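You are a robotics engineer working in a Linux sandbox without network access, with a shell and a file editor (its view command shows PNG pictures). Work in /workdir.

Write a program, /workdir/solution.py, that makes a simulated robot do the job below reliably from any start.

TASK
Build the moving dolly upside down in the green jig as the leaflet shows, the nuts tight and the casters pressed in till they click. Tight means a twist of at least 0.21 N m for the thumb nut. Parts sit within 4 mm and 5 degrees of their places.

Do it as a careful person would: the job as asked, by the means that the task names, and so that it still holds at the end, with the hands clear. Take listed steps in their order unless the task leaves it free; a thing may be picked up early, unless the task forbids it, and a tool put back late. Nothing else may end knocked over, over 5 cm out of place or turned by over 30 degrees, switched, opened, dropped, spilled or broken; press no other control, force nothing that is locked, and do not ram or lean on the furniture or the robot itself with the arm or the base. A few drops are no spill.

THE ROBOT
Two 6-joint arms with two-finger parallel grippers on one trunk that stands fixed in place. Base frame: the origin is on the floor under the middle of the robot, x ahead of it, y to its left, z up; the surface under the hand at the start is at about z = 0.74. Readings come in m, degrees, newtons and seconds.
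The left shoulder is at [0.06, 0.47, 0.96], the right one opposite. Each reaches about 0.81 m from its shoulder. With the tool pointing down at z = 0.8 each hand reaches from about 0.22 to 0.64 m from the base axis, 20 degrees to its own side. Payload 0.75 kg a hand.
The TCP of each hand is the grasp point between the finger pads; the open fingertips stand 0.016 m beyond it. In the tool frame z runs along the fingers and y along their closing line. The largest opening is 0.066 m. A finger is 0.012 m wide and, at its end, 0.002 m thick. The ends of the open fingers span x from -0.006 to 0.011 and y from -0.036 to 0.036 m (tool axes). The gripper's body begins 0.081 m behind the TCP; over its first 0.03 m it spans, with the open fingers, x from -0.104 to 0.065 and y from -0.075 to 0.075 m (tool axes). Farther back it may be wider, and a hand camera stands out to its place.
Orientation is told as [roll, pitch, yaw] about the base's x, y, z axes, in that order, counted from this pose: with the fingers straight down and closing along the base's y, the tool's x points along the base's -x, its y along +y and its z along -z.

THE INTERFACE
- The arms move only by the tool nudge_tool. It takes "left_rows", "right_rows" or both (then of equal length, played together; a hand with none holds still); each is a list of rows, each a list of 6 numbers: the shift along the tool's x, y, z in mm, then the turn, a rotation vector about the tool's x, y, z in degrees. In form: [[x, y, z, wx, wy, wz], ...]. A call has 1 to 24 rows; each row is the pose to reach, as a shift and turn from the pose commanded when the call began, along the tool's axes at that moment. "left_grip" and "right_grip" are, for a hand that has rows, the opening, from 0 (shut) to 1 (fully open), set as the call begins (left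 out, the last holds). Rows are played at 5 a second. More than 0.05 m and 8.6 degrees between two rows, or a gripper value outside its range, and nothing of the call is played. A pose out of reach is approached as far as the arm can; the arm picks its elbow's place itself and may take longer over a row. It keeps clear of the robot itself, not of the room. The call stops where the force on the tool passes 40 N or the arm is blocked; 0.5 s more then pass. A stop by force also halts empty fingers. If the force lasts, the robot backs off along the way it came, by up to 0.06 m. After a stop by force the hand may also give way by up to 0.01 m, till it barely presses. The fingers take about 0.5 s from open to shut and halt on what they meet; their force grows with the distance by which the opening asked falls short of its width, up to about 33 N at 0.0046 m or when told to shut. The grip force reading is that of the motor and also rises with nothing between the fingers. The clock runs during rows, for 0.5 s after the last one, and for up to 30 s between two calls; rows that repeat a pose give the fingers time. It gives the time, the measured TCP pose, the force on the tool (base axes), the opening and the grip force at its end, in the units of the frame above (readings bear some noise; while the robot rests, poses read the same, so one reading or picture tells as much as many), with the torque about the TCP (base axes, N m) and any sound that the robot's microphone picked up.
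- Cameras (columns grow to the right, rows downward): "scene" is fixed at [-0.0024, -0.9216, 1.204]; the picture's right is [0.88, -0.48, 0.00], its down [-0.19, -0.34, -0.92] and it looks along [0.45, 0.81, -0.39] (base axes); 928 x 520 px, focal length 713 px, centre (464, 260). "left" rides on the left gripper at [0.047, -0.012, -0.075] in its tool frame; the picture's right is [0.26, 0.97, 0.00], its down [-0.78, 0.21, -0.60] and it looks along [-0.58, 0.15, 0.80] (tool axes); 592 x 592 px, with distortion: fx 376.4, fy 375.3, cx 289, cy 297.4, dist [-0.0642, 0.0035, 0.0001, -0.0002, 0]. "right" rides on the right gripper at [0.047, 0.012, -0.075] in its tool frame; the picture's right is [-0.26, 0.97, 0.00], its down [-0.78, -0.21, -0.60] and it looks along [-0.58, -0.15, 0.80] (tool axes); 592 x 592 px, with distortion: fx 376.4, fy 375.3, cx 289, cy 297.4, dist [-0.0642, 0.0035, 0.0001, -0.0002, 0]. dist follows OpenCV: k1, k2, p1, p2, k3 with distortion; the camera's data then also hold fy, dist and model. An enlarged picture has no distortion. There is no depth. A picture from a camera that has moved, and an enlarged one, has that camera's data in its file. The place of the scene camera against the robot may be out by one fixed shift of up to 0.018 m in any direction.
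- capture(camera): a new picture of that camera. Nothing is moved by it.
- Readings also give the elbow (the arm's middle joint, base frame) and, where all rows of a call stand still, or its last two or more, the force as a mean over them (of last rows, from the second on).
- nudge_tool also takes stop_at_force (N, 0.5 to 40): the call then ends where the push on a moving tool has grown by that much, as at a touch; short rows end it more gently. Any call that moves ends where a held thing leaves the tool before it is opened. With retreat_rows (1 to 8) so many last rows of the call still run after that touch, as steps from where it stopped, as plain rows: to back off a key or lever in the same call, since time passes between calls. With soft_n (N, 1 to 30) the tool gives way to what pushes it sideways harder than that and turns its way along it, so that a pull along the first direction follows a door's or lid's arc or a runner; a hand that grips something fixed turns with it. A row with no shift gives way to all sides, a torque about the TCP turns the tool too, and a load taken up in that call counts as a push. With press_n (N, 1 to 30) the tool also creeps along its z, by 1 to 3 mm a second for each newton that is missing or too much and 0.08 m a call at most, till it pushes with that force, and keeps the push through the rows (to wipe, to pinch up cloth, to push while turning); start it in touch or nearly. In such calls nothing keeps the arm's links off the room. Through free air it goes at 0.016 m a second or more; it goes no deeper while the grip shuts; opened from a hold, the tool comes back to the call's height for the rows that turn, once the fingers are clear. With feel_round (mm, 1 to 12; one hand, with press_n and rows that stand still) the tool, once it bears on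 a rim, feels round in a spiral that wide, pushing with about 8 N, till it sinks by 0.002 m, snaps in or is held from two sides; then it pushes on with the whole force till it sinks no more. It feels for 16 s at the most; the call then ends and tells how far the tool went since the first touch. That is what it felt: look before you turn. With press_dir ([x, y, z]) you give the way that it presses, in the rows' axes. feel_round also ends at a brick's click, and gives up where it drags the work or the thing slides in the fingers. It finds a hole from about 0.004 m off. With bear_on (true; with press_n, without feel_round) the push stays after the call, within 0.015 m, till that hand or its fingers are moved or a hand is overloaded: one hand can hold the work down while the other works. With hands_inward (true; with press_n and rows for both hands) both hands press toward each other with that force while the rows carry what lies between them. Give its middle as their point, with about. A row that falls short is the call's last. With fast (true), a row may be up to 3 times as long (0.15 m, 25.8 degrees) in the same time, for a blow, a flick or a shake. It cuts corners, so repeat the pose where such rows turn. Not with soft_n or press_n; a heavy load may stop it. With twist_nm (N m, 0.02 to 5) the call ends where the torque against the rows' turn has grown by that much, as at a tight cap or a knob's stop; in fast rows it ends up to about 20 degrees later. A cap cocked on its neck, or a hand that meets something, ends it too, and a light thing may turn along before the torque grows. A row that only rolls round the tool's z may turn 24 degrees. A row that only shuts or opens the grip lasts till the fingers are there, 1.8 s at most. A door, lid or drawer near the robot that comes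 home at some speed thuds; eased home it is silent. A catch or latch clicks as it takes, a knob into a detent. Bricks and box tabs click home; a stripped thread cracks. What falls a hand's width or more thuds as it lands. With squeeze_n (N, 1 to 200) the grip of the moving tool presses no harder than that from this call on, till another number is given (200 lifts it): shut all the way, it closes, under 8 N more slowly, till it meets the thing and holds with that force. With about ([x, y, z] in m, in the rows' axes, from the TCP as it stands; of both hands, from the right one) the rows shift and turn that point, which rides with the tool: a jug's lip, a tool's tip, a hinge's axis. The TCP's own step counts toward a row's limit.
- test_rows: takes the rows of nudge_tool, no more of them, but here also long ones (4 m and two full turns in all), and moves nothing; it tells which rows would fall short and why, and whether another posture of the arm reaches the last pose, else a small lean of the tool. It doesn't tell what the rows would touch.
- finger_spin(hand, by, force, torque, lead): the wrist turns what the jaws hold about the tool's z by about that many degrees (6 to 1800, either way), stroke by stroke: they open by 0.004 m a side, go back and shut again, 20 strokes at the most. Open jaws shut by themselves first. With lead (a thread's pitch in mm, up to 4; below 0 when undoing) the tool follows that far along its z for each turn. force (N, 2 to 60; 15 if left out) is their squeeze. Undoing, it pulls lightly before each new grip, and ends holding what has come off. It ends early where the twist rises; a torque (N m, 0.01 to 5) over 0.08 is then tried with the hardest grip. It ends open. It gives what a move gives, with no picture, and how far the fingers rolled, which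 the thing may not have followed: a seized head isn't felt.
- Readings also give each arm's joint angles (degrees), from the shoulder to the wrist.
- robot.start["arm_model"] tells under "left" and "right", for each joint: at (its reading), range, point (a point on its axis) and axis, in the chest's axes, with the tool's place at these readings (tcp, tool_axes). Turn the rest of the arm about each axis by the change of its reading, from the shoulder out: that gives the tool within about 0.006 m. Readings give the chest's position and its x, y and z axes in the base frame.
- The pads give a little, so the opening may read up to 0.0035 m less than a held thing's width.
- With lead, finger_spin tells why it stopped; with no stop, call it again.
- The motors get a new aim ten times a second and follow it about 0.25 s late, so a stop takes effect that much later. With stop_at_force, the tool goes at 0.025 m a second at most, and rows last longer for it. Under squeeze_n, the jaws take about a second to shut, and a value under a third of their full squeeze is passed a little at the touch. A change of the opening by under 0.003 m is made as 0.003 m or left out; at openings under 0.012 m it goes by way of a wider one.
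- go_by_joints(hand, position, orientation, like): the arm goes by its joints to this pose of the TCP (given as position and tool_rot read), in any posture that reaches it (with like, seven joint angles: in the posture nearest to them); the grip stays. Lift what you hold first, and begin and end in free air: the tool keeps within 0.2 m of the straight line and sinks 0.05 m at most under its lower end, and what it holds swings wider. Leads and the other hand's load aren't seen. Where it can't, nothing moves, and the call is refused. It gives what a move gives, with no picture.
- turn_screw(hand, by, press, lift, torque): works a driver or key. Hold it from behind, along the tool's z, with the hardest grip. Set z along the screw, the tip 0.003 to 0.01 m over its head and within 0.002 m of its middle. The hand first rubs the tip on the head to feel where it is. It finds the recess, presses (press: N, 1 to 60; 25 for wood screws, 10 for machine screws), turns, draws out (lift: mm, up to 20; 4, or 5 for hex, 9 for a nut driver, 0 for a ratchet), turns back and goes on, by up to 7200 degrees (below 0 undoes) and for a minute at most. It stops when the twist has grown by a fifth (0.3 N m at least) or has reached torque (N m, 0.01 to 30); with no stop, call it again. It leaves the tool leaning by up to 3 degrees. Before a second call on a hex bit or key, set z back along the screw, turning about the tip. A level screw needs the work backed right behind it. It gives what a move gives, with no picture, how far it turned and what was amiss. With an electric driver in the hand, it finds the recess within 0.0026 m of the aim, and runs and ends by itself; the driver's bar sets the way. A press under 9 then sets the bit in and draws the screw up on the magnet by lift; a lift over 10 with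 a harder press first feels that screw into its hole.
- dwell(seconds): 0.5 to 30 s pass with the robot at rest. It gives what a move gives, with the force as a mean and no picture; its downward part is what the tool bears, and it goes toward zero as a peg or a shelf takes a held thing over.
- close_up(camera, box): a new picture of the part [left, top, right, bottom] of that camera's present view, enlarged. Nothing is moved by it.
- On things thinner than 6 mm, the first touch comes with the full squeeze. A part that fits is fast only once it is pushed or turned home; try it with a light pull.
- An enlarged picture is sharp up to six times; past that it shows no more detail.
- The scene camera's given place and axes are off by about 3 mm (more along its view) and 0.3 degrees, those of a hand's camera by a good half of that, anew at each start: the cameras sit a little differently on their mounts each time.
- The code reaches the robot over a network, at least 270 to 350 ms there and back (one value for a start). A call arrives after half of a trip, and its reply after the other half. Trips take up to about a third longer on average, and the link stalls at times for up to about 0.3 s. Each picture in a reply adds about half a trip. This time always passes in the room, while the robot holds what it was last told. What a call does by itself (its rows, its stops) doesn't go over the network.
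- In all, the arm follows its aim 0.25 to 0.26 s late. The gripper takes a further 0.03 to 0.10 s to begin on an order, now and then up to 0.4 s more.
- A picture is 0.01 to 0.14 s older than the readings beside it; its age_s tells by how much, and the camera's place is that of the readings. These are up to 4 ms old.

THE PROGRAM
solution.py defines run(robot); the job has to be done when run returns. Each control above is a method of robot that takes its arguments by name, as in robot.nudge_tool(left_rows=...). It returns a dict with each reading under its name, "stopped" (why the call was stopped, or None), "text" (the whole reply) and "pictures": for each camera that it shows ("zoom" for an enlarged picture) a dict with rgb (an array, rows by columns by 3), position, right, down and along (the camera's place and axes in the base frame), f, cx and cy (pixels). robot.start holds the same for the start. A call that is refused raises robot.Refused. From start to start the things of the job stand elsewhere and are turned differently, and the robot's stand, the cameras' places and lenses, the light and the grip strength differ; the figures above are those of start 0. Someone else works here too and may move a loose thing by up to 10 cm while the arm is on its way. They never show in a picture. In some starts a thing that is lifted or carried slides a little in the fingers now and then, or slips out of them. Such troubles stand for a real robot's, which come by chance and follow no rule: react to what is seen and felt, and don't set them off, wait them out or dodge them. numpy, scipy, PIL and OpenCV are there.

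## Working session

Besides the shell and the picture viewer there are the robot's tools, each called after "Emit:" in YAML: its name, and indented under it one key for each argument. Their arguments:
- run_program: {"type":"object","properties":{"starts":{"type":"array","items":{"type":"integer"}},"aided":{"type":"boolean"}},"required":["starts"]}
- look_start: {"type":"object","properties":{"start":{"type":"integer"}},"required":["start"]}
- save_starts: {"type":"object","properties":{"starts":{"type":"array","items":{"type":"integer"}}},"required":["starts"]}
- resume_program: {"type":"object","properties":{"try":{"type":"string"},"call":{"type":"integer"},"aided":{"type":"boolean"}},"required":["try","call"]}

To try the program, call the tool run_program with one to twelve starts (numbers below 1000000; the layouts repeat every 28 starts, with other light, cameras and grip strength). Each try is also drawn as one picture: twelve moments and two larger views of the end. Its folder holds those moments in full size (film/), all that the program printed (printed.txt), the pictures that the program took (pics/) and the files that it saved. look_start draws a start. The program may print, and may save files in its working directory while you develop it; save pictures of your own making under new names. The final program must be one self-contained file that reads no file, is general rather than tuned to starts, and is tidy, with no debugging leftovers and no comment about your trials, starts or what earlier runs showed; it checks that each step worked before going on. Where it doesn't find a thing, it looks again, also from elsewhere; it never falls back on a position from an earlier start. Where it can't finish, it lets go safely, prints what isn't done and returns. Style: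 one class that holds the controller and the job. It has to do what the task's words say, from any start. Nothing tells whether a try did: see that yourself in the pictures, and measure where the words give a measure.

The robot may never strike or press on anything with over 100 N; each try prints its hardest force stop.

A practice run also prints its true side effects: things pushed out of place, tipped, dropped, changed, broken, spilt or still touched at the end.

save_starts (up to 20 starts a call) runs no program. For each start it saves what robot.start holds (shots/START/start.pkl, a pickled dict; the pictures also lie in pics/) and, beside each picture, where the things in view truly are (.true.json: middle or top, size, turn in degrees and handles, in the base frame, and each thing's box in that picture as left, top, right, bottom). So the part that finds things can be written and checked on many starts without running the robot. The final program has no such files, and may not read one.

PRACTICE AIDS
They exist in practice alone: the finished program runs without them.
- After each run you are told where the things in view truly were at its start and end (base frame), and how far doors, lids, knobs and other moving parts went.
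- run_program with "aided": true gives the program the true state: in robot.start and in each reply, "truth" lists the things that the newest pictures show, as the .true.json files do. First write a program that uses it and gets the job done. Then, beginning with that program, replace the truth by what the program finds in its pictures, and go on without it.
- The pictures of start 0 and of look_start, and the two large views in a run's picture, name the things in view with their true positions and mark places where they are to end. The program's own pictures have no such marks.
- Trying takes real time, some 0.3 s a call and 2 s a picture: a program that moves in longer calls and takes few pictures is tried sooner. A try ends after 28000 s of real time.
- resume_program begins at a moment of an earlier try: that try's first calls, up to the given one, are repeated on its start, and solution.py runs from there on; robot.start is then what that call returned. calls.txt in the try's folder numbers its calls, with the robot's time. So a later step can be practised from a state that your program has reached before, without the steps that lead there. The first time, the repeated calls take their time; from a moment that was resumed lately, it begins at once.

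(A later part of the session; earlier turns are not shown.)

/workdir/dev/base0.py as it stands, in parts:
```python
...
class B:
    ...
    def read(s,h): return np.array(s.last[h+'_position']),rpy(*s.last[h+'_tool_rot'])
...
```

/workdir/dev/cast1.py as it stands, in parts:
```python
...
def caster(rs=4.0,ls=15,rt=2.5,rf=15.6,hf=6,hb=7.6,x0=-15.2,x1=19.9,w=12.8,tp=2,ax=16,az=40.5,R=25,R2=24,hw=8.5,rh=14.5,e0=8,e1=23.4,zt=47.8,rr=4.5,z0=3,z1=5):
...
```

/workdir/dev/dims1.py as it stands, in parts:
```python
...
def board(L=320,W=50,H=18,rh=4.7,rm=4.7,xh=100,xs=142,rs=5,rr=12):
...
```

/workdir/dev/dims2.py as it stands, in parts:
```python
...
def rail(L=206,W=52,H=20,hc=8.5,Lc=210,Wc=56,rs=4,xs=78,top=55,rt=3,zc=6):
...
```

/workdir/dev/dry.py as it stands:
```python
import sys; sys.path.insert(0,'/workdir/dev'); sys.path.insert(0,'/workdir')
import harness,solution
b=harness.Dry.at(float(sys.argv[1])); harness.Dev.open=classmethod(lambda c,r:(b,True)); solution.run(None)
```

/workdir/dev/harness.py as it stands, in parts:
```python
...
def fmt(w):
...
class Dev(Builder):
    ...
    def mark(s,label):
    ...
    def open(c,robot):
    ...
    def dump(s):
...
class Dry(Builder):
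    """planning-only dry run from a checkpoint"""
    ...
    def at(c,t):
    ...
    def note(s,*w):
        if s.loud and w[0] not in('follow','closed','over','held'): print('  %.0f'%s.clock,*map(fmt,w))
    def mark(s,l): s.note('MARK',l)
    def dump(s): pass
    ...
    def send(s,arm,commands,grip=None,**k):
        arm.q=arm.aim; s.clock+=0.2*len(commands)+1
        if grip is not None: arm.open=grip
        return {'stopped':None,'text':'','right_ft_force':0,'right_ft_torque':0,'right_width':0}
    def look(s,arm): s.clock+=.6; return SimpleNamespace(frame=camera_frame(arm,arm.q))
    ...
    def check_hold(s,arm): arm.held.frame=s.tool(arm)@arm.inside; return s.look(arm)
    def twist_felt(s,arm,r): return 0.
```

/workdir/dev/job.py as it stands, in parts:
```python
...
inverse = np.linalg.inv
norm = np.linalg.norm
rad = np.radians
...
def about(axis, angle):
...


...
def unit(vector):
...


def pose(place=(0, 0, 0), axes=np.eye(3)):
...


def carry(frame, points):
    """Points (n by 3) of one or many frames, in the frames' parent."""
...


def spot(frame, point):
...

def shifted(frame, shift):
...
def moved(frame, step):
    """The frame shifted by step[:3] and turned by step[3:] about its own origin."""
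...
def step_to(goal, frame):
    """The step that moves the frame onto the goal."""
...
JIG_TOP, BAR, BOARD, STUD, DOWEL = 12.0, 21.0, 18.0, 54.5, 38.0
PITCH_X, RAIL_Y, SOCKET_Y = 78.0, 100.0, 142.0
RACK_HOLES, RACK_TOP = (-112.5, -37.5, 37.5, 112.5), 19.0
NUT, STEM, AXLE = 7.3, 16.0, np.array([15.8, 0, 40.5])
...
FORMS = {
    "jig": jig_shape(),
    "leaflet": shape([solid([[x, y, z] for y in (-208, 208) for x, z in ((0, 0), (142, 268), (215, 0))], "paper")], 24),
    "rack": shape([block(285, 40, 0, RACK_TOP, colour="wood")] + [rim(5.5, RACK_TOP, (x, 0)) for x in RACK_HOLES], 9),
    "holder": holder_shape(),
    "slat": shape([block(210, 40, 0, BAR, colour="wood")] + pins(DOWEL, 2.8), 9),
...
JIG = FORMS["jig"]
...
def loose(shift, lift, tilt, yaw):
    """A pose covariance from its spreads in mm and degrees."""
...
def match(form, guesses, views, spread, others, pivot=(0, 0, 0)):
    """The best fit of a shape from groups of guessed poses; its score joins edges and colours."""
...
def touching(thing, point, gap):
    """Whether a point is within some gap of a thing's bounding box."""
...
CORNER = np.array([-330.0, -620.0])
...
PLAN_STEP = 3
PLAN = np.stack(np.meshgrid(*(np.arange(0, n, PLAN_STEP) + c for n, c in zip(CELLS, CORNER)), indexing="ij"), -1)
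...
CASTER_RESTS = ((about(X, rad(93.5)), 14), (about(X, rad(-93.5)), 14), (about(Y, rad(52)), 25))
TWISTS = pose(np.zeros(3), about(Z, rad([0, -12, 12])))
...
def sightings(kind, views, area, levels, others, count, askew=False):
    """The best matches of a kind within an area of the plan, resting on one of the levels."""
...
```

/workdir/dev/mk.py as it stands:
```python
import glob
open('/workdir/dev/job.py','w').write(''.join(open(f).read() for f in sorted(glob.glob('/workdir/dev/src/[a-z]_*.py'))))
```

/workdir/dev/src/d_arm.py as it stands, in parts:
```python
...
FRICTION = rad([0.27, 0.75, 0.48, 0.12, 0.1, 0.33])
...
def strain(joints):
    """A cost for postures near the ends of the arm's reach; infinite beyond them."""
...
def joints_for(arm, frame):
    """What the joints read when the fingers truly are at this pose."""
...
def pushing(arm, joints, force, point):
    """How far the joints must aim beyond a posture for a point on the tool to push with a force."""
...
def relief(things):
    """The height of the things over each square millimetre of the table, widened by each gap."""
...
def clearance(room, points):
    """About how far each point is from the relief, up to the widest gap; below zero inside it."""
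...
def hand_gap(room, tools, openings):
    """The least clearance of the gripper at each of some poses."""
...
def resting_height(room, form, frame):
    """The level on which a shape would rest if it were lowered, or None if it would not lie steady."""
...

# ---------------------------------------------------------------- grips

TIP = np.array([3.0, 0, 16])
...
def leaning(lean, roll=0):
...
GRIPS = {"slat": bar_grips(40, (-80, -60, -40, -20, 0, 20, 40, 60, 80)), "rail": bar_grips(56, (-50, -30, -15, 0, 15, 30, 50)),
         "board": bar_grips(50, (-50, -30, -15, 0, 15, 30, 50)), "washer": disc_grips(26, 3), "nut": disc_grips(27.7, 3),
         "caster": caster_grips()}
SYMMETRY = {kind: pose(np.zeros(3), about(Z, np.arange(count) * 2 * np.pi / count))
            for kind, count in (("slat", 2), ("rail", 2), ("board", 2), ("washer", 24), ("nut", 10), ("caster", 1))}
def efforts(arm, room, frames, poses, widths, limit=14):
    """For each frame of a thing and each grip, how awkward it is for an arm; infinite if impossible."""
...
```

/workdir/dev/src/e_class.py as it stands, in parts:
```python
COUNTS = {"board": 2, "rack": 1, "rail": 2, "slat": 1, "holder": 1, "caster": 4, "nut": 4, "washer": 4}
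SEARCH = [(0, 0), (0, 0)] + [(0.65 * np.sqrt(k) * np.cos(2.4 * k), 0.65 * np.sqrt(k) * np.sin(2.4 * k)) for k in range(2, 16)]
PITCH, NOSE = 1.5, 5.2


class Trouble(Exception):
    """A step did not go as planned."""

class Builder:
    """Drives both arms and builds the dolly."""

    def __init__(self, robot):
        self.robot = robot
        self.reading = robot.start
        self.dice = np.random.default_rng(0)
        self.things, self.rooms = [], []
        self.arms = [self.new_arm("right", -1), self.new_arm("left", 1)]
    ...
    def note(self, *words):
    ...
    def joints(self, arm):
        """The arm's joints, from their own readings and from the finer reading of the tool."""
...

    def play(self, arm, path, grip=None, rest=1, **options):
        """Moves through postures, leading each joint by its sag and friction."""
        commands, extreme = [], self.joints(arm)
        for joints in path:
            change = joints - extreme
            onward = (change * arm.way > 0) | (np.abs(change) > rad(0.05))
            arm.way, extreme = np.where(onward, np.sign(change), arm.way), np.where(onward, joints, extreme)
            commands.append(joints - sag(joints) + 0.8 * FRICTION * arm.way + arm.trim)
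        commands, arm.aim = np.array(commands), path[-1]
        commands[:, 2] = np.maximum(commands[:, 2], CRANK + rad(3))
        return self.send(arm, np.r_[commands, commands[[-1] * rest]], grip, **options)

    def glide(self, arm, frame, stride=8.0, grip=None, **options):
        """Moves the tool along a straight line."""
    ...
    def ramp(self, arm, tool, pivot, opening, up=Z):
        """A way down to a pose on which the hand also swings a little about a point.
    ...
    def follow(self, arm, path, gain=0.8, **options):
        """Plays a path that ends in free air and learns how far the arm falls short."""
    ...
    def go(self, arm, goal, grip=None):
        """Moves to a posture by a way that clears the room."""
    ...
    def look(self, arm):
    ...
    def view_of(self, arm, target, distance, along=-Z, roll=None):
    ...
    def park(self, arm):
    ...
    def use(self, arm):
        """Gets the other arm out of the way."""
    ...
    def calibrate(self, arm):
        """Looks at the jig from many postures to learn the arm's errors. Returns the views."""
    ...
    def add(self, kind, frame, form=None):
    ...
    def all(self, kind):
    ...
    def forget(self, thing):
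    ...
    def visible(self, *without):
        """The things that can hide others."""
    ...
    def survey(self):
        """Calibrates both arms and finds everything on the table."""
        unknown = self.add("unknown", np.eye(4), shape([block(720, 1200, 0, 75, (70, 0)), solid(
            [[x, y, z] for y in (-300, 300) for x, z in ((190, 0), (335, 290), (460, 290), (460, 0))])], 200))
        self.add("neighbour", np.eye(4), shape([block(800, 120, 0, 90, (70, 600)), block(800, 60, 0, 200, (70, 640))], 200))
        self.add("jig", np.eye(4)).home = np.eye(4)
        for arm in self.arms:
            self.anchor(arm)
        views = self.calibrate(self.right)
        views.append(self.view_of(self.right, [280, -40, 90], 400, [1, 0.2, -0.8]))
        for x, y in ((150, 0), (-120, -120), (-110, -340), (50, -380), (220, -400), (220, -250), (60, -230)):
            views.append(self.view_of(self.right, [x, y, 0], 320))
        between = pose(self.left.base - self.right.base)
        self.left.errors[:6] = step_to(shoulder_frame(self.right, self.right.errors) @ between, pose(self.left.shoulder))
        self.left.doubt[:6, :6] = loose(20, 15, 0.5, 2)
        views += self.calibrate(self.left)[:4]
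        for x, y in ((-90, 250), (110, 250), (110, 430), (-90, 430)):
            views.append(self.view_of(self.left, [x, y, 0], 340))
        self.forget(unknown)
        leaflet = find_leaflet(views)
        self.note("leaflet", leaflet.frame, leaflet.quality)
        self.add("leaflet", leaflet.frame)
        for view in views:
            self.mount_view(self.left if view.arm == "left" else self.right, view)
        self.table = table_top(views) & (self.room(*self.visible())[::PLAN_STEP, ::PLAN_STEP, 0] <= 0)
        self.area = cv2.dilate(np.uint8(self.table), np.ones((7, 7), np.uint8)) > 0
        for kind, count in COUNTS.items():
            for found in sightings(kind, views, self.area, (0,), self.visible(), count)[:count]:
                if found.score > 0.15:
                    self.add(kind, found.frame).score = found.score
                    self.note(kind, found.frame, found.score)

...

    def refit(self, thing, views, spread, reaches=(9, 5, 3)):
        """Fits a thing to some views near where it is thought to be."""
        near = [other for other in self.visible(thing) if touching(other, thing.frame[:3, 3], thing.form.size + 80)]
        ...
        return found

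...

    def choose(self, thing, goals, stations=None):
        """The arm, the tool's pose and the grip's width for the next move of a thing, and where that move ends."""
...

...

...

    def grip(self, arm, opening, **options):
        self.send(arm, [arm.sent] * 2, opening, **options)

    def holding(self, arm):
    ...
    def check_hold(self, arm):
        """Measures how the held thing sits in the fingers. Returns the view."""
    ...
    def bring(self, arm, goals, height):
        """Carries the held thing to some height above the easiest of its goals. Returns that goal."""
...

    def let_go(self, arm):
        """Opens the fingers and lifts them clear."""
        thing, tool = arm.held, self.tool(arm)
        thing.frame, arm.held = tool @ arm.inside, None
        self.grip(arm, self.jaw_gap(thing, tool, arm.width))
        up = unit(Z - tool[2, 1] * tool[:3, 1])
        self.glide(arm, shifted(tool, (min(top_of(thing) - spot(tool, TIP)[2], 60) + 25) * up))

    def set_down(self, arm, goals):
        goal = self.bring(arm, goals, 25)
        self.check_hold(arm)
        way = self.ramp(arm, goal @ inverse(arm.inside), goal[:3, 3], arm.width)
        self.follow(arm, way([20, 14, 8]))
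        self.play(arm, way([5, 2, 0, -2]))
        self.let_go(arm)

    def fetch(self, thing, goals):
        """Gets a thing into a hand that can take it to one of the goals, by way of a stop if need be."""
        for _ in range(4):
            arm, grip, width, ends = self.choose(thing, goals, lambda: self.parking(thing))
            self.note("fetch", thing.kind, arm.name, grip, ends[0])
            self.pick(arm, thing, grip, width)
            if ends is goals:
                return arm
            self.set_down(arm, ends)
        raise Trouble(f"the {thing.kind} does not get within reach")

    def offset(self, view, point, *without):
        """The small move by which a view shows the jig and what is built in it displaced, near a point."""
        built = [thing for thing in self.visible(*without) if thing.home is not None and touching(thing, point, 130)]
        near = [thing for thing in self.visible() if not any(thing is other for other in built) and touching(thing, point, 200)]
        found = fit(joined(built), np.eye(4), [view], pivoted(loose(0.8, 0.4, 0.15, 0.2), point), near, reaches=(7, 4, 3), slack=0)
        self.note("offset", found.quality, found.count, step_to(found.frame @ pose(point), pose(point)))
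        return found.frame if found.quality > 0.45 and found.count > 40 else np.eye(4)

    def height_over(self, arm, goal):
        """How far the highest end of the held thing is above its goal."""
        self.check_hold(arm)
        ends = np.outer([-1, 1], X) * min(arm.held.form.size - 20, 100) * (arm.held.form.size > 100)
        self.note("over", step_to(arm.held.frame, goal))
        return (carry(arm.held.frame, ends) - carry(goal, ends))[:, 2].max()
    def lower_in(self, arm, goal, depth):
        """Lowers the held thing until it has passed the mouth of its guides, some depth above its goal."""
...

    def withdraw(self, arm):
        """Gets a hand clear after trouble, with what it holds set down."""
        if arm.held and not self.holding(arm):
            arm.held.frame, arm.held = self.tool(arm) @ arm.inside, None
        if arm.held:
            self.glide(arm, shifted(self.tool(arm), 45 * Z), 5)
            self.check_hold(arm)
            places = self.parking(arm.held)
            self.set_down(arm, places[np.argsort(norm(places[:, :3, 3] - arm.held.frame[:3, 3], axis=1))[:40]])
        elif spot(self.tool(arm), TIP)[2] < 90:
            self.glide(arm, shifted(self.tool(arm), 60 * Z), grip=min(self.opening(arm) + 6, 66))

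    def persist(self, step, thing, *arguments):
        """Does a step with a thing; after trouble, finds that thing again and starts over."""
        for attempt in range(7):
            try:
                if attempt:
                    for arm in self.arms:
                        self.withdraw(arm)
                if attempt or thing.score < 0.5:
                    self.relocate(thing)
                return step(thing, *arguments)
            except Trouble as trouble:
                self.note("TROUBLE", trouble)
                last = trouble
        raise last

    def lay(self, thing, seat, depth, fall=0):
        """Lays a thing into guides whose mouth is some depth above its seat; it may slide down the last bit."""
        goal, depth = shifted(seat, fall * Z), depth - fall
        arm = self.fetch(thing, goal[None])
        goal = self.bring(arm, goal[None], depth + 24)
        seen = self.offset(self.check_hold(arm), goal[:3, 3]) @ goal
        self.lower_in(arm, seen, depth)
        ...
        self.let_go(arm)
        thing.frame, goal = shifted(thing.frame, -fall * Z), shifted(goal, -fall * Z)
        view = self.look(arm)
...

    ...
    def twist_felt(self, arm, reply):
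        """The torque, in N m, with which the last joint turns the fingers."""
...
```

```bash
cd /workdir; python3 - <<'E'
p='dev/src/e_class.py'; s=open(p).read()
def between(a,b,new,incl=False):
    global s
    i=s.index(a); j=s.index(b,i) if b else len(s)
    s=s[:i]+new+s[j:]
def rep(a,b):
    global s
    assert s.count(a)==1,(a,s.count(a)); s=s.replace(a,b)

rep('''PITCH, NOSE = 1.5, 5.2
''','''PITCH, NOSE, SEATED = 1.25, 5.2, JIG_TOP + BAR + BOARD + 2 + NUT
DROP = 8.0
TOURS = {"right": ((150, 0), (-120, -120), (-110, -340), (50, -380), (220, -400), (220, -250), (60, -230)),
         "left": ((-130, 100), (-90, 250), (110, 250), (110, 430), (-90, 430))}
''')
rep('''    def play(self, arm, path, grip=None, rest=1, **options):''','''    def play(self, arm, path, grip=None, rest=1, lead=0.8, **options):''')
rep('''0.8 * FRICTION * arm.way''','''lead * FRICTION * arm.way''')
rep('''        for x, y in ((150, 0), (-120, -120), (-110, -340), (50, -380), (220, -400), (220, -250), (60, -230)):
            views.append(self.view_of(self.right, [x, y, 0], 320))
''','''        views += self.tour(self.right, 320)
''')
rep('''        views += self.calibrate(self.left)[:4]
        for x, y in ((-90, 250), (110, 250), (110, 430), (-90, 430)):
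            views.append(self.view_of(self.left, [x, y, 0], 340))
''','''        views += self.calibrate(self.left)[:4] + self.tour(self.left, 340)
''')
between('''                if found.score > 0.15:''','''    def refit(''','''                if found.score > 0.25:
                    self.add(kind, found.frame).score = found.score
                    self.note(kind, found.frame, found.score)
        for rack in self.all("rack"):
            rack.home = rack.frame

    def tour(self, arm, distance):
        """Views of an arm's side of the table."""
        self.use(arm)
        return [self.view_of(arm, [x, y, 0], distance) for x, y in TOURS[arm.name]]

    def views_around(self, centre, distance, spread):
        """Three views of a place, by the arm on its side of the table."""
        arm = self.left if centre[1] > 110 else self.right
        self.use(arm)
        views = []
        for k in range(3):
            way = about(Z, 2.1 * k + self.dice.uniform(0, 0.7)) @ X
            target = np.clip(centre + spread * way, [-170, -440, 0], [300, 450, 50])
            views.append(self.view_of(arm, target, distance, 0.35 * way - Z, rad(80 * k - 80)))
        return views

    def near(self, kind, frame, views):
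        """The best match of a kind near a pose."""
        spread = loose(3, 3, 5, 12) if FORMS[kind].size < 100 else loose(4, 2, 2, 2)
        found = match(FORMS[kind], [frame @ TWISTS if kind == "nut" else frame[None]], views, spread, self.visible())
        self.note("near", kind, found.score, getattr(found, "frame", None))
        return found

    def locate(self, kind, last=None):
        """Looks for a thing of a kind: where it was last, then farther and farther from there."""
        rings = ((280, 40, 130), (320, 130, 260)) if FORMS[kind].size > 100 else ((170, 15, 110), (230, 90, 220))
        views, best = [], SimpleNamespace(score=0.0)
        for distance, spread, radius in (() if last is None else rings) + ((270, None, None), (220, None, None)):
            if spread:
                views += self.views_around(last[:3, 3], distance, spread)
                area = self.area & (norm(PLAN - last[:2, 3], axis=2) < radius)
                best = max(best, self.near(kind, last, views), key=lambda found: found.score)
            else:
                views, area = views + self.tour(self.right, distance) + self.tour(self.left, distance), self.area
            for levels, askew in (((0,), False), ((5, JIG_TOP, 25, 35, 51), True)):
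                if best.score < 0.55:
                    best = max([best] + sightings(kind, views, area, levels, self.visible(), 1, askew), key=lambda found: found.score)
                    self.note("locate", kind, best.score, getattr(best, "frame", None))
            if best.score > 0.42:
                return best
        raise Trouble(f"a {kind} is not to be found")

    def relocate(self, thing):
        self.forget(thing)
        try:
            found = self.locate(thing.kind, thing.frame)
            thing.frame, thing.score = found.frame, found.score
        finally:
            self.things.append(thing)

    def loose_things(self):
        return [thing for thing in self.things if thing.kind in GRIPS and thing.home is None]

    def spare(self, kind, seat):
        """A loose thing of a kind, near a seat and well seen; it is looked for afresh if none is known."""
        known = [thing for thing in self.loose_things() if thing.kind == kind]
        if known:
            return min(known, key=lambda thing: norm(thing.frame[:3, 3] - seat[:3, 3]) + 1000 * (thing.score < 0.5))
        return self.add(kind, self.locate(kind).frame)

''')
between('''    def choose(''','''    def grip(''','''    def choose(self, thing, goals, fitting, toll):
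        """The next move of a thing towards its goals, each stop on the way costing a toll.

        Returns the arm, the tool's pose on the thing, the grip's width and where the move may end.
        """
        grips, turns, room = GRIPS[thing.kind], SYMMETRY[thing.kind], self.room(thing)
        count, own = len(grips.costs), np.tile(grips.costs, 2)

        def table(frames, options=np.arange(2 * count)):
            turned, columns = (frames[:, None] @ turns).reshape(-1, 4, 4), []
            for k, arm in enumerate(self.arms):
                mine = options[options // count == k] % count
                columns.append(efforts(arm, room, turned, grips.poses[mine], grips.widths[mine]))
                columns[-1][np.ix_(np.abs(turned[:, 2, 1]) < 0.9, grips.purposes[mine] == "shift")] = np.inf
            return np.hstack(columns).reshape(len(frames), len(turns), -1)

        first = table(thing.frame[None])[0] + own
        last = 2 * table(goals).min((0, 1)) + own + np.where(fitting & np.tile(grips.purposes != "fit", 2), np.inf, 0)
        rest = last.copy()
        if (first + last).min() > toll + 2:
            few = np.union1d(*(np.argsort(cost)[:60 if thing.form.size > 100 else None] for cost in (first.min(0), last)))
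            stops = np.r_[self.holes(thing), self.parking(thing, 40000 // len(few) // len(turns))]
            between = table(stops, few).min(1) if len(stops) else np.full((1, len(few)), np.inf)
            for _ in range(3):
                via = between + toll + (between + own[few] + rest[few]).min(1, keepdims=True)
                rest[few] = np.minimum(last[few], via.min(0))
        self.note("plans", (first + last).min(), (first + rest).min())
        if not np.isfinite((first + rest).min()):
            raise Stuck(f"no arm can take the {thing.kind} where it has to go")
        way, option = np.unravel_index((first + rest).argmin(), first.shape)
        if rest[option] < last[option]:
            goals = stops[via[:, np.searchsorted(few, option)] < rest[option] + 0.5]
        return self.arms[option // count], turns[way] @ grips.poses[option % count], grips.widths[option % count], goals

    def parking(self, thing, count):
        """Some poses in which a thing can be laid down for a while."""
        room, frames = self.room(thing), []
        inner = cv2.erode(np.uint8(self.table), np.ones((13, 13), np.uint8)) > 0
        rests = rests_of(thing.kind)
        for _ in range(3000):
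            frame = shifted(rests[self.dice.integers(len(rests))], self.dice.uniform([-160, -420, 0], [180, 400, 0]))
            cells = ((carry(frame, thing.form.corners)[:, :2] - CORNER) / PLAN_STEP).astype(int)
            if len(frames) < count and inner[tuple(np.clip(cells, 0, np.array(inner.shape) - 1).T)].all():
                level = resting_height(room, thing.form, frame)
                if level is not None and (level < 1 or level > 30):
                    frames.append(shifted(frame, level * Z))
        return np.array(frames).reshape(-1, 4, 4)

    def sockets(self):
        return [spot(board.frame, [x, 0, BOARD]) for board in self.all("board") if board.home is not None for x in (-SOCKET_Y, SOCKET_Y)]

    def holes(self, thing):
        """Poses from which a caster can drop into the rack or, once the nuts are on, into a free socket."""
        places = [spot(rack.frame, [x, 0, RACK_TOP]) for rack in self.all("rack") for x in RACK_HOLES]
        if sum(nut.home is not None for nut in self.all("nut")) == COUNTS["nut"]:
            places += self.sockets()
        frames = pose(np.reshape(places, (-1, 1, 3)) + DROP * Z, about(Z, rad(np.arange(0, 360, 15)))).reshape(-1, 4, 4)
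        body = thing.form.hull[thing.form.hull[:, 2] >= 0]
        return frames[(thing.kind == "caster") & (clearance(self.room(thing), carry(frames, body)).min(1) > 6)]

    def jaw_gap(self, thing, tool, width):
        """The opening that leaves as much room outside the fingers as inside."""
        openings = np.minimum(width + np.array([5, 7, 10, 14, 30 if thing.kind == "caster" else 14]), 66)
        outside = hand_gap(self.room(thing), np.tile(tool, (len(openings), 1, 1)), openings)
        return openings[np.argmax(np.minimum((openings - width) / 2, outside + 1 + (outside > 3.5) * 15))]

    @staticmethod
    def way_out(thing, tool):
        """The direction in which open fingers leave a thing, and how far they have to go."""
        if thing.form.size > 100:
            return unit(Z - tool[2, 1] * tool[:3, 1]), 14
        up = -tool[:3, 2] if thing.kind == "caster" else unit(Z - tool[2, 1] * tool[:3, 1])
        return up, ((carry(thing.frame, thing.form.corners) - spot(tool, TIP)) @ up).max()

    def pick(self, arm, thing, grip, width):
        """Takes a thing, lifts it and measures how it sits in the fingers."""
        self.use(arm)
        tool = thing.frame @ grip
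        up, low = self.way_out(thing, tool)
        high = next((h for h in range(int(low) + 25, 130, 10) if self.gaps(arm, shifted(tool, h * up)[None], 66)[0] > 8), 130)
        self.go(arm, joints_for(arm, shifted(tool, high * up)), 66)
        found = self.refit(thing, [self.look(arm)], loose(2, 1.5, 3, 3) if thing.kind == "caster" else loose(2, 0.5, 0.7, 2))
        if found.quality < 0.42:
            raise Trouble(f"the {thing.kind} is not where it was")
        thing.frame = found.frame
        tool = thing.frame @ grip
        opening = self.jaw_gap(thing, tool, width)
        way = self.ramp(arm, tool, spot(tool, TIP), opening, up)
        self.follow(arm, way(np.linspace(high, low + 6, 5)[1:]), grip=opening)
        self.follow(arm, way(np.linspace(low + 6, 7, 4 + int(low / 12))[1:]))
        self.follow(arm, way([4, 1.5, 0]))
        self.grip(arm, 0)
        self.note("closed", self.opening(arm), self.reading[arm.name + "_gripper_force"], step_to(tool, self.tool(arm)))
        arm.held, arm.inside, arm.width = thing, inverse(self.tool(arm)) @ thing.frame, width
        if not self.holding(arm):
            arm.held = None
            self.grip(arm, opening)
            self.glide(arm, shifted(tool, high * up))
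            raise Trouble(f"the fingers missed the {thing.kind}")
        self.glide(arm, shifted(tool, 30 * (Z if thing.kind == "caster" else up)), 5)
        self.check_hold(arm)

''')
between('''    def let_go(''','''    def offset(''','''    def let_go(self, arm):
        """Opens the fingers and lifts them clear."""
        thing, tool = arm.held, self.tool(arm)
        thing.frame, arm.held = tool @ arm.inside, None
        self.grip(arm, self.jaw_gap(thing, tool, arm.width))
        up, low = self.way_out(thing, tool)
        self.glide(arm, shifted(tool, (low + 25) * up))

    def set_down(self, arm, goals):
        """Lays the held thing down, or stands it in a hole, and sees how it has come to rest."""
        thing = arm.held
        goal = self.bring(arm, goals, 32)
        view = self.check_hold(arm)
        if thing.kind == "caster" and goal[2, 2] > 0.9:
            goal = self.offset(view, goal[:3, 3]) @ goal
            self.lower_in(arm, goal, STEM - DROP)
            self.glide(arm, goal @ inverse(arm.inside), 2)
            goal = shifted(goal, -DROP * Z)
        else:
            way = self.ramp(arm, goal @ inverse(arm.inside), goal[:3, 3], arm.width)
            self.follow(arm, way([26, 20, 14, 8]))
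            self.play(arm, way([5, 2, 0, -2]))
        self.let_go(arm)
        self.forget(thing)
        found = self.near(thing.kind, goal, [self.look(arm)])
        thing.frame, thing.score = found.frame if found.score > 0.5 else goal, found.score
        self.things.append(thing)

    def fetch(self, thing, goals, fitting=True):
        """Gets a thing into a hand that can take it to one of the goals, by way of stops if need be."""
        for toll in (5, 7, 9, 12, 20, 40):
            if thing.score < 0.5:
                self.relocate(thing)
            arm, grip, width, ends = self.choose(thing, goals, fitting, toll)
            self.note("fetch", thing.kind, arm.name, grip, width, ends[0])
            self.pick(arm, thing, grip, width)
            if ends is goals:
                return arm
            self.set_down(arm, ends)
        raise Trouble(f"the {thing.kind} does not get within reach")

    def stow(self, thing):
        """Puts a loose thing somewhere else, a caster in the rack."""
        for places in (self.holes(thing), self.parking(thing, 30)):
            places = places[(norm(places[:, :2, 3] - thing.frame[:2, 3], axis=1) > 70) & (places[:, 2, 3] < 33)]
            if len(places):
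                return self.set_down(self.fetch(thing, places, fitting=False), places)
        raise Trouble(f"there is no room for the {thing.kind}")

    def make_room(self, thing, seat):
        """Clears away what lies on a thing, at its seat or, for a bar, in the jig."""
        for other in self.loose_things():
            if other is not thing and any(touching(other, frame[:3, 3], thing.form.size + 160) for frame in (thing.frame, seat)):
                room = relief([other])
                on_it = clearance(room, carry(thing.frame, thing.form.points) + 3 * Z).min() < 0
                at_seat = clearance(room, carry(seat, thing.form.points)).min() < 6
                in_jig = thing.form.size > 100 > other.form.size and (np.abs(other.frame[:2, 3]) < JIG.corners[:, :2].max(0)).all()
                if on_it or at_seat or in_jig:
                    self.note("clear", other.kind, on_it, at_seat, in_jig)
                    self.persist(self.stow, other)

''')
between('''    def withdraw(''','''    def lay(''','''    def withdraw(self, arm):
        """Gets a hand clear after trouble, with what it holds set down."""
        if arm.held and not self.holding(arm):
            arm.held.frame, arm.held = self.tool(arm) @ arm.inside, None
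        if arm.held:
            self.glide(arm, shifted(self.tool(arm), 45 * Z), 5)
            self.check_hold(arm)
            self.set_down(arm, np.r_[self.holes(arm.held), self.parking(arm.held, 100)])
        elif spot(self.tool(arm), TIP)[2] < 130:
            self.grip(arm, min(self.opening(arm) + 10, 66))
            self.glide(arm, self.tool(arm) @ pose(-60 * Z))

    def persist(self, step, thing, *arguments, patience=7):
        """Does a step with a thing; after trouble, finds that thing again and starts over."""
        last = None
        for _ in range(patience):
            try:
                if isinstance(last, Stuck) and patience > 3:
                    others = [other for other in self.loose_things() if other is not thing]
                    gaps = [norm(carry(thing.frame, thing.form.hull) - other.frame[:3, 3], axis=1).min() for other in others]
                    if min(gaps, default=np.inf) < 110:
                        self.persist(self.stow, others[np.argmin(gaps)], patience=3)
                if last:
                    for arm in self.arms:
                        self.withdraw(arm)
                    self.relocate(thing)
                return step(thing, *arguments)
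            except Trouble as trouble:
                self.note("TROUBLE", trouble)
                last = trouble
        raise last

''')
between('''        thing.frame, goal = shifted(thing.frame, -fall * Z)''',None,'''        thing.frame = shifted(thing.frame, -fall * Z)
        self.confirm(arm, thing, shifted(goal, -fall * Z))

    def confirm(self, arm, thing, seat):
        """Checks that a thing sits in its seat, and counts it as built."""
        view = self.look(arm)
        found = self.refit(thing, [view], loose(2, 1, 1, 1))
        thing.frame = found.frame
        thing.frame = inverse(self.offset(view, seat[:3, 3])) @ found.frame
        miss = step_to(thing.frame, seat)
        self.note("laid", thing.kind, miss)
        disc = thing.kind in ("washer", "nut")
        if found.quality < 0.42 or norm(miss[:3]) > 3.5 or norm(miss[3:6 - disc]) > rad(2 if thing.form.size > 100 else 5):
            raise Trouble(f"the {thing.kind} does not lie in its place")
        thing.home, thing.frame = seat, moved(seat, miss * [1, 1, 0, 0, 0, 1])

    # ------------------------------------------------------------ nuts

    def sweep(self, arm, nut, inside):
        """The headings through which a hand can turn a nut clockwise without letting go."""
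        headings = -rad(np.arange(0, 720, 4))
        tools = pose(np.r_[nut.frame[:2, 3], SEATED], about(Z, headings[:90])) @ inverse(inside)
        good = strain(joints_for(arm, tools)) < 8
        good[good] = hand_gap(self.room(nut), tools[good], 42) > 1
        runs = np.split(np.arange(180), np.flatnonzero(~np.tile(good, 2)))
        return headings[max(runs, key=len)[1:]][:80]

    def stroke(self, arm, centre, headings, grip, **options):
        """Sets the fingers, then turns the hand about a stud, following the thread."""
        upright = arm.inside[2, 2] < -0.99
        count = int(abs(headings[-1] - headings[0]) / rad(21 if upright else 7.5)) + 2
        headings = np.linspace(headings[0], headings[-1], count)[1:]
        sink = PITCH * np.minimum(headings - headings[0], 0) / (2 * np.pi)
        path = joints_for(arm, pose(centre + sink[:, None] * Z, about(Z, headings)) @ inverse(arm.inside))
        options.setdefault("lead", 0.5 if upright else 0.8)
        reply = self.play(arm, path, grip, pause=2 * (grip is not None), fast=upright and count > 2, **options)
        if grip:
            arm.trim = arm.trim + 0.5 * (path[-1] - self.joints(arm))
        return reply

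    def nut_on(self, arm, nut, stud):
        """Where the arm's camera shows the middle of a nut on its stud, and how high it sits."""
        view = self.look(arm)
        nut.frame = pose(nut.frame[:3, 3], about(Z, np.arctan2(nut.frame[1, 0], nut.frame[0, 0])))
        found = self.refit(nut, [view], loose(1.5, 1.5, 0.7, 8))
        nut.frame, offset = found.frame, self.offset(view, stud)
        place = spot(inverse(offset), found.frame[:3, 3])
        self.note("NUT", place, "in tool", inverse(self.tool(arm)) @ found.frame)
        if found.quality < 0.35 or norm(place[:2] - stud[:2]) > 4:
            raise Trouble("the nut is not on its stud")
        height = np.clip(place[2], SEATED, stud[2] + NUT - NOSE)
        return spot(offset, np.r_[stud[:2], height]), height

    def tighten(self, arm, centre, headings):
        """Turns a seated nut in small steps until the twist is high or the fingers ride over its corners."""
        self.grip(arm, 0)
        least, lean = self.opening(arm), -arm.inside[2, 2]
        for heading in np.arange(headings[0], headings[-1] + rad(5), -rad(5))[:20]:
            reply = self.stroke(arm, centre, [heading, heading - rad(5)], None)
            twist = -self.tool(arm)[:3, 2] @ reply[arm.name + "_ft_torque"]
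            least = min(least, self.opening(arm))
            self.note("step", twist, self.opening(arm))
            if twist > 0.15 + 0.35 * lean or (self.opening(arm) > least + 1.1 and twist > 0.15 + 0.15 * lean):
                return True
        return False

    def screw_on(self, nut, seat):
        """Sets a nut on the plain nose of a stud, runs it down and tightens it."""
        stud = np.r_[seat[:2, 3], JIG_TOP + STUD]
        if norm(nut.frame[:2, 3] - stud[:2]) > 4 or nut.frame[2, 2] < 0.9 and nut.frame[2, 2] > -0.9:
            arm = self.fetch(nut, pose([stud + (NUT - NOSE) * Z]))
            goal = self.bring(arm, pose([stud + (NUT - NOSE) * Z]), NOSE + 24)
            seen = self.offset(self.check_hold(arm), stud) @ goal
            self.lower_in(arm, seen, NOSE)
            self.let_go(arm)
            nut.frame = goal
        holds = [(arm, inverse(pose(np.zeros(3), leaning(lean)) @ pose([-1.5 * bool(lean), 0, -12.5])), abs(lean) / 5)
                 for arm in self.arms for lean in range(-45, 46, 5)]
        arm, inside, _ = max(holds, key=lambda hold: len(self.sweep(hold[0], nut, hold[1])) - hold[2] + 3 * (hold[0] is self.right))
        headings, arm.inside = self.sweep(arm, nut, inside), inside
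        self.note("sweep", arm.name, inside, np.degrees(headings[[0, -1]]))
        if len(headings) < 12:
            raise Stuck("no arm can turn the nut")
        self.use(arm)
        self.go(arm, joints_for(arm, pose(nut.frame[:3, 3] + 28 * Z, about(Z, headings[0])) @ inverse(inside)), 42)
        centre, height = self.nut_on(arm, nut, stud)
        way = self.ramp(arm, pose(centre, about(Z, headings[0])) @ inverse(inside), centre, 42)
        self.follow(arm, way([22, 16, 10]))
        self.follow(arm, way([6, 3, 0]))
        seated = tight = False
        for _ in range(int(rad(4500) / (headings[0] - headings[-1])) + 3):
            if seated:
                seated, tight = False, self.tighten(arm, centre, headings)
            elif height > stud[2] + NUT - NOSE - 1:
                seated = self.stroke(arm, centre - 2 * Z, headings, 0, lead=0.8, twist_nm=0.3)["stopped"]
            else:
                seated = self.stroke(arm, centre, headings, 0, twist_nm=0.3)["stopped"]
            if tight:
                break
            now = self.tool(arm) @ inside
            reached = headings[np.cos(headings - np.arctan2(now[1, 0], now[0, 0])).argmax()]
            nut.frame = shifted(nut.frame, (max(height - PITCH * (headings[0] - reached) / (2 * np.pi), SEATED) - height) * Z)
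            self.stroke(arm, centre, [reached, headings[0]], 42)
            centre, height = self.nut_on(arm, nut, stud)
        self.grip(arm, 42)
        self.glide(arm, shifted(self.tool(arm), 30 * Z))
        if not tight or self.nut_on(arm, nut, stud)[1] > SEATED + 3.5:
            raise Trouble("the nut does not run down tight")
        nut.home, nut.frame = seat, pose(seat[:3, 3], nut.frame[:3, :3])

    # ------------------------------------------------------------ casters

    def press_in(self, caster, seat):
        """Stands a caster in its socket and pushes it straight down, harder and harder, until it clicks."""
        arm = self.fetch(caster, seat[None])
        self.bring(arm, seat[None], STEM + 24)
        seen = self.offset(self.check_hold(arm), seat[:3, 3]) @ seat
        self.lower_in(arm, seen, STEM)
        self.glide(arm, seen @ inverse(arm.inside), 3)
        self.height_over(arm, seen)
        posture, clicked = joints_for(arm, seen @ inverse(arm.inside)), False
        for force in range(4, 37, 4):
            reply = self.play(arm, [posture + pushing(arm, posture, -force * Z, seen[:3, 3])], rest=2)
            self.note("press", force, reply[arm.name + "_ft_force"], step_to(self.tool(arm) @ arm.inside, seen))
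            clicked = "click" in reply["text"]
            if clicked:
                break
        self.height_over(arm, seen)
        self.play(arm, [posture + pushing(arm, posture, -share * force * Z, seen[:3, 3]) for share in (0.7, 0.4, 0.2)])
        self.let_go(arm)
        caster.frame = seen
        if not clicked:
            raise Trouble("the caster does not click in")
        self.confirm(arm, caster, seat)

    # ------------------------------------------------------------ the job

    def mount(self, kind, seat, step, *arguments):
        """Builds in one part, unless its seat is taken."""
        if not any(thing.home is not None and norm(thing.home[:3, 3] - seat[:3, 3]) < 10 for thing in self.all(kind)):
            thing = self.spare(kind, seat)
            self.make_room(thing, seat)
            self.persist(step, thing, seat, *arguments)
            self.note("DONE", kind)

    def studs(self, height):
        """Seats on the studs, the one hardest to reach first."""
        places = [spot(rail.frame, [x, 0, 0]) for rail in self.all("rail") for x in (-PITCH_X, PITCH_X)]
        return [pose([x, y, height]) for x, y, _ in sorted(places, key=lambda place: -place[0] - 2 * place[1])]

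    def lay_bars(self):
        for kind, y in (("rail", -RAIL_Y), ("slat", 0), ("rail", RAIL_Y)):
            self.mount(kind, pose([0, y, JIG_TOP]), self.lay, 7.7)
        for x in (PITCH_X, -PITCH_X):
            self.mount("board", pose([x, 0, JIG_TOP + BAR], about(Z, np.pi / 2)), self.lay, STUD - BAR)

    def lay_washers(self):
        for seat in self.studs(SEATED - NUT - 1):
            self.mount("washer", seat, self.lay, JIG_TOP + STUD - seat[2, 3] + 1, 6)

    def screw_nuts(self):
        for seat in self.studs(SEATED):
            self.mount("nut", seat, self.screw_on)

    def press_casters(self):
        for place in sorted(self.sockets(), key=lambda place: -place[0] - 2 * place[1]):
            self.mount("caster", pose(place, about(Z, -np.pi / 2)), self.press_in)
''')
rep('''    def play(self, arm, path, grip=None, rest=1, lead=0.8, **options):''','''    def play(self, arm, path, grip=None, pause=0, rest=1, lead=0.8, **options):''')
rep('''np.r_[commands, commands[[-1] * rest]]''','''[arm.sent] * pause + list(commands) + [commands[-1]] * rest''')
rep('''class Builder:''','''class Stuck(Trouble):
    """No arm can get at a thing."""


class Builder:''')
open(p,'w').write(s)

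p='dev/src/d_arm.py'; s=open(p).read()
rep('''# ---------------------------------------------------------------- grips
''','''def rests_of(kind):
    """The poses in which a kind can lie at the table's origin."""
    if kind == "caster":
        yaws = about(Z, rad(np.arange(0, 360, 15)))
        return np.concatenate([pose(lift * Z - yaws @ rest @ AXLE, yaws @ rest) for rest, lift in CASTER_RESTS])
    return pose(-FORMS[kind].corners[:, 2].min() * Z, about(Z, rad([0, 90, 0, 90, 30, 60, 120, 150])))


# ---------------------------------------------------------------- grips
''')
open(p,'w').write(s)
E
python3 dev/mk.py
cat > solution.py <<'E'
import sys; sys.path.insert(0,'/workdir/dev')
from harness import *
def run(robot):
    b,resumed=Dev.open(robot)
    try:
        if not resumed:
            b.survey(); b.mark('survey')
        for r in b.all('rack'): r.home=r.frame
        b.lay_bars(); b.mark('bars')
        for n in b.all('nut'): n.home=n.frame
        while len(b.all('nut'))<4: b.add('nut',pose([400,-600,7])).home=np.eye(4)
        b.press_casters(); b.mark('casters')
        for a in b.arms: b.park(a)
    except Trouble as e: b.note('TROUBLE',e); print(e)
    finally: b.dump()
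E
cat > /tmp/p.py <<'E'
p='/workdir/dev/harness.py'; s=open(p).read()
s=s.replace("""    def twist_felt(s,arm,r): return 0.
""","""    def near(s,kind,frame,views): return SimpleNamespace(frame=frame,score=.8)
    def confirm(s,arm,thing,seat): thing.home=thing.frame=seat
    def locate(s,kind,last=None): return SimpleNamespace(frame=pose([-150,-150,FORMS[kind].corners[:,2].max()]),score=.8)
    def nut_on(s,arm,nut,stud): return np.r_[stud[:2],nut.frame[2,3]],nut.frame[2,3]
    def tighten(s,*a): return True
    def stroke(s,arm,centre,*a,**k): r=super().stroke(arm,centre,*a,**k); r['stopped']=centre[2]<60.6; return r
""")
s=s.replace("""return {'stopped':None,'text':'','right_ft_force':0,'right_ft_torque':0,'right_width':0}""","""return {'stopped':None,'text':'click','right_ft_force':0,'left_ft_force':0}""")
s=s.replace("""('follow','closed','over','held'): print('  %.0f'%s.clock,""","""('follow','closed','over','held','press','bring'): print('  %.0f c%.0f'%(s.clock,time.process_time()),""")
open(p,'w').write(s)
E
python3 /tmp/p.py; time python3 dev/dry.py 410.4 2>&1 | cut -c1-170
```

```text
  0 c1 MARK bars
  0 c3 plans inf 8.88
  0 c3 fetch caster right <1.9 12.5 9.7 | -160.6 74.1 108.7> 35.00 <-77.6 141.3 59.7 | 0.0 0.0 90.0>
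  41 c4 plans 3.04 3.04
  41 c4 fetch caster left <1.3 0.0 33.1 | 180.0 20.0 180.0> 27.00 <78.3 142.8 50.4 | 0.0 0.0 -90.0>
  89 c4 DONE caster
  89 c6 plans inf 11.15
  89 c6 fetch caster right <2.5 15.1 12.3 | -172.7 44.8 95.2> 35.00 <-78.1 -142.7 59.3 | 0.0 0.0 -120.0>
  133 c7 plans 1.37 1.37
  133 c7 fetch caster right <12.3 0.0 31.0 | 180.0 -20.0 180.0> 27.00 <-77.6 141.3 51.7 | 0.0 0.0 -90.0>
  175 c7 DONE caster
  175 c9 plans inf inf
  175 c9 TROUBLE no arm can take the caster where it has to go
  175 c11 plans inf inf
  175 c11 TROUBLE no arm can take the caster where it has to go
  175 c13 plans inf inf
  175 c13 TROUBLE no arm can take the caster where it has to go
  175 c15 plans inf inf
  175 c15 TROUBLE no arm can take the caster where it has to go
  175 c17 plans inf inf
  175 c17 TROUBLE no arm can take the caster where it has to go
  175 c19 plans inf inf
  175 c19 TROUBLE no arm can take the caster where it has to go
  175 c21 plans inf inf
  175 c21 TROUBLE no arm can take the caster where it has to go
  175 c21 TROUBLE no arm can take the caster where it has to go
no arm can take the caster where it has to go
real	0m20.865s
user	0m20.489s
sys	0m0.255s
```

```bash
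cd /workdir/dev; cat > /tmp/a.py <<'E'
import sys; sys.path.insert(0,'/workdir/dev')
from harness import *
for T in (410.4,429.5,435.5,404.4):
    b=Dry.at(T); print(T,[ (a.name,(a.shoulder+a.errors[:3]).round()) for a in b.arms])
    G=GRIPS['caster']
    for c in b.all('caster'):
        out=[]
        for a in b.arms:
            e=efforts(a,b.room(c),c.frame[None],G.poses,G.widths)[0]
            out+=[' '.join('%s %.1f(%d)'%(p,e[G.purposes==p].min(),np.isfinite(e[G.purposes==p]).sum()) for p in('fit','turn','shift'))]
        print(fmt(c.frame),fmt(c.score),*out,sep=' ; ')
    for x in (-78,78):
      for y in(-142,142):
        print('  seat',x,y,[round(float((efforts(a,b.room(),pose([[x,y,51]],about(Z,-np.pi/2)),G.poses,G.widths)[0]+G.costs)[G.purposes=='fit'].min()),1) for a in b.arms],end='')
    print()
E
python3 /tmp/a.py
```

```text
410.4 [('right', array([-387., -388.,  218.])), ('left', array([-393.,  548.,  218.]))]
<173.9 -295.0 16.2 | 92.7 -0.4 -4.4> ; 0.65 ; fit inf(0) turn 4.2(9) shift 0.0(14) ; fit inf(0) turn inf(0) shift inf(0)
<116.1 -212.5 15.3 | 92.5 -0.6 -92.0> ; 0.62 ; fit inf(0) turn 0.0(6) shift 0.0(15) ; fit inf(0) turn inf(0) shift inf(0)
<-155.6 -371.3 15.4 | 92.1 0.6 -33.8> ; 0.58 ; fit inf(0) turn 0.3(14) shift 0.1(24) ; fit inf(0) turn inf(0) shift inf(0)
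<286.2 -277.2 15.1 | 92.9 -1.6 -16.7> ; 0.57 ; fit inf(0) turn inf(0) shift inf(0) ; fit inf(0) turn inf(0) shift inf(0)
  seat -78 -142 [0.0, inf]  seat -78 142 [0.4, 0.0]  seat 78 -142 [0.0, inf]  seat 78 142 [inf, 1.0]
429.5 [('right', array([-383., -393.,  218.])), ('left', array([-379.,  549.,  220.]))]
<-49.1 -354.5 15.8 | 92.9 0.7 51.7> ; 0.70 ; fit inf(0) turn inf(0) shift 0.4(2) ; fit inf(0) turn inf(0) shift inf(0)
<-142.8 -109.9 16.1 | 92.5 -0.2 -130.0> ; 0.64 ; fit inf(0) turn 0.0(12) shift 0.0(30) ; fit inf(0) turn 1.1(1) shift 0.0(6)
<268.7 -318.1 15.8 | 92.8 -0.9 14.7> ; 0.59 ; fit inf(0) turn inf(0) shift 3.0(2) ; fit inf(0) turn inf(0) shift inf(0)
<-181.0 -482.3 17.6 | 94.8 -1.0 145.2> ; 0.44 ; fit inf(0) turn 2.3(15) shift 0.8(27) ; fit inf(0) turn inf(0) shift inf(0)
  seat -78 -142 [0.0, inf]  seat -78 142 [0.4, 0.0]  seat 78 -142 [0.0, inf]  seat 78 142 [inf, 0.7]
435.5 [('right', array([-383., -393.,  218.])), ('left', array([-379.,  549.,  220.]))]
<-49.1 -354.5 15.8 | 92.9 0.7 51.7> ; 0.70 ; fit inf(0) turn inf(0) shift 0.4(2) ; fit inf(0) turn inf(0) shift inf(0)
<-142.8 -109.9 16.1 | 92.5 -0.2 -130.0> ; 0.64 ; fit inf(0) turn 0.0(12) shift 0.0(30) ; fit inf(0) turn 1.1(1) shift 0.0(6)
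<268.7 -318.1 15.8 | 92.8 -0.9 14.7> ; 0.59 ; fit inf(0) turn inf(0) shift 3.0(2) ; fit inf(0) turn inf(0) shift inf(0)
<-181.0 -482.3 17.6 | 94.8 -1.0 145.2> ; 0.44 ; fit inf(0) turn 2.3(15) shift 0.8(27) ; fit inf(0) turn inf(0) shift inf(0)
  seat -78 -142 [0.0, inf]  seat -78 142 [0.4, 0.0]  seat 78 -142 [0.0, inf]  seat 78 142 [inf, 0.7]
404.4 [('right', array([-387., -388.,  218.])), ('left', array([-393.,  548.,  218.]))]
<173.9 -295.0 16.2 | 92.7 -0.4 -4.4> ; 0.65 ; fit inf(0) turn 4.2(9) shift 0.0(14) ; fit inf(0) turn inf(0) shift inf(0)
<116.1 -212.5 15.3 | 92.5 -0.6 -92.0> ; 0.62 ; fit inf(0) turn 0.0(6) shift 0.0(15) ; fit inf(0) turn inf(0) shift inf(0)
<-155.6 -371.3 15.4 | 92.1 0.6 -33.8> ; 0.58 ; fit inf(0) turn 0.3(14) shift 0.1(24) ; fit inf(0) turn inf(0) shift inf(0)
<286.2 -277.2 15.1 | 92.9 -1.6 -16.7> ; 0.57 ; fit inf(0) turn inf(0) shift inf(0) ; fit inf(0) turn inf(0) shift inf(0)
  seat -78 -142 [0.0, inf]  seat -78 142 [0.4, 0.0]  seat 78 -142 [0.0, inf]  seat 78 142 [inf, 1.0]
```

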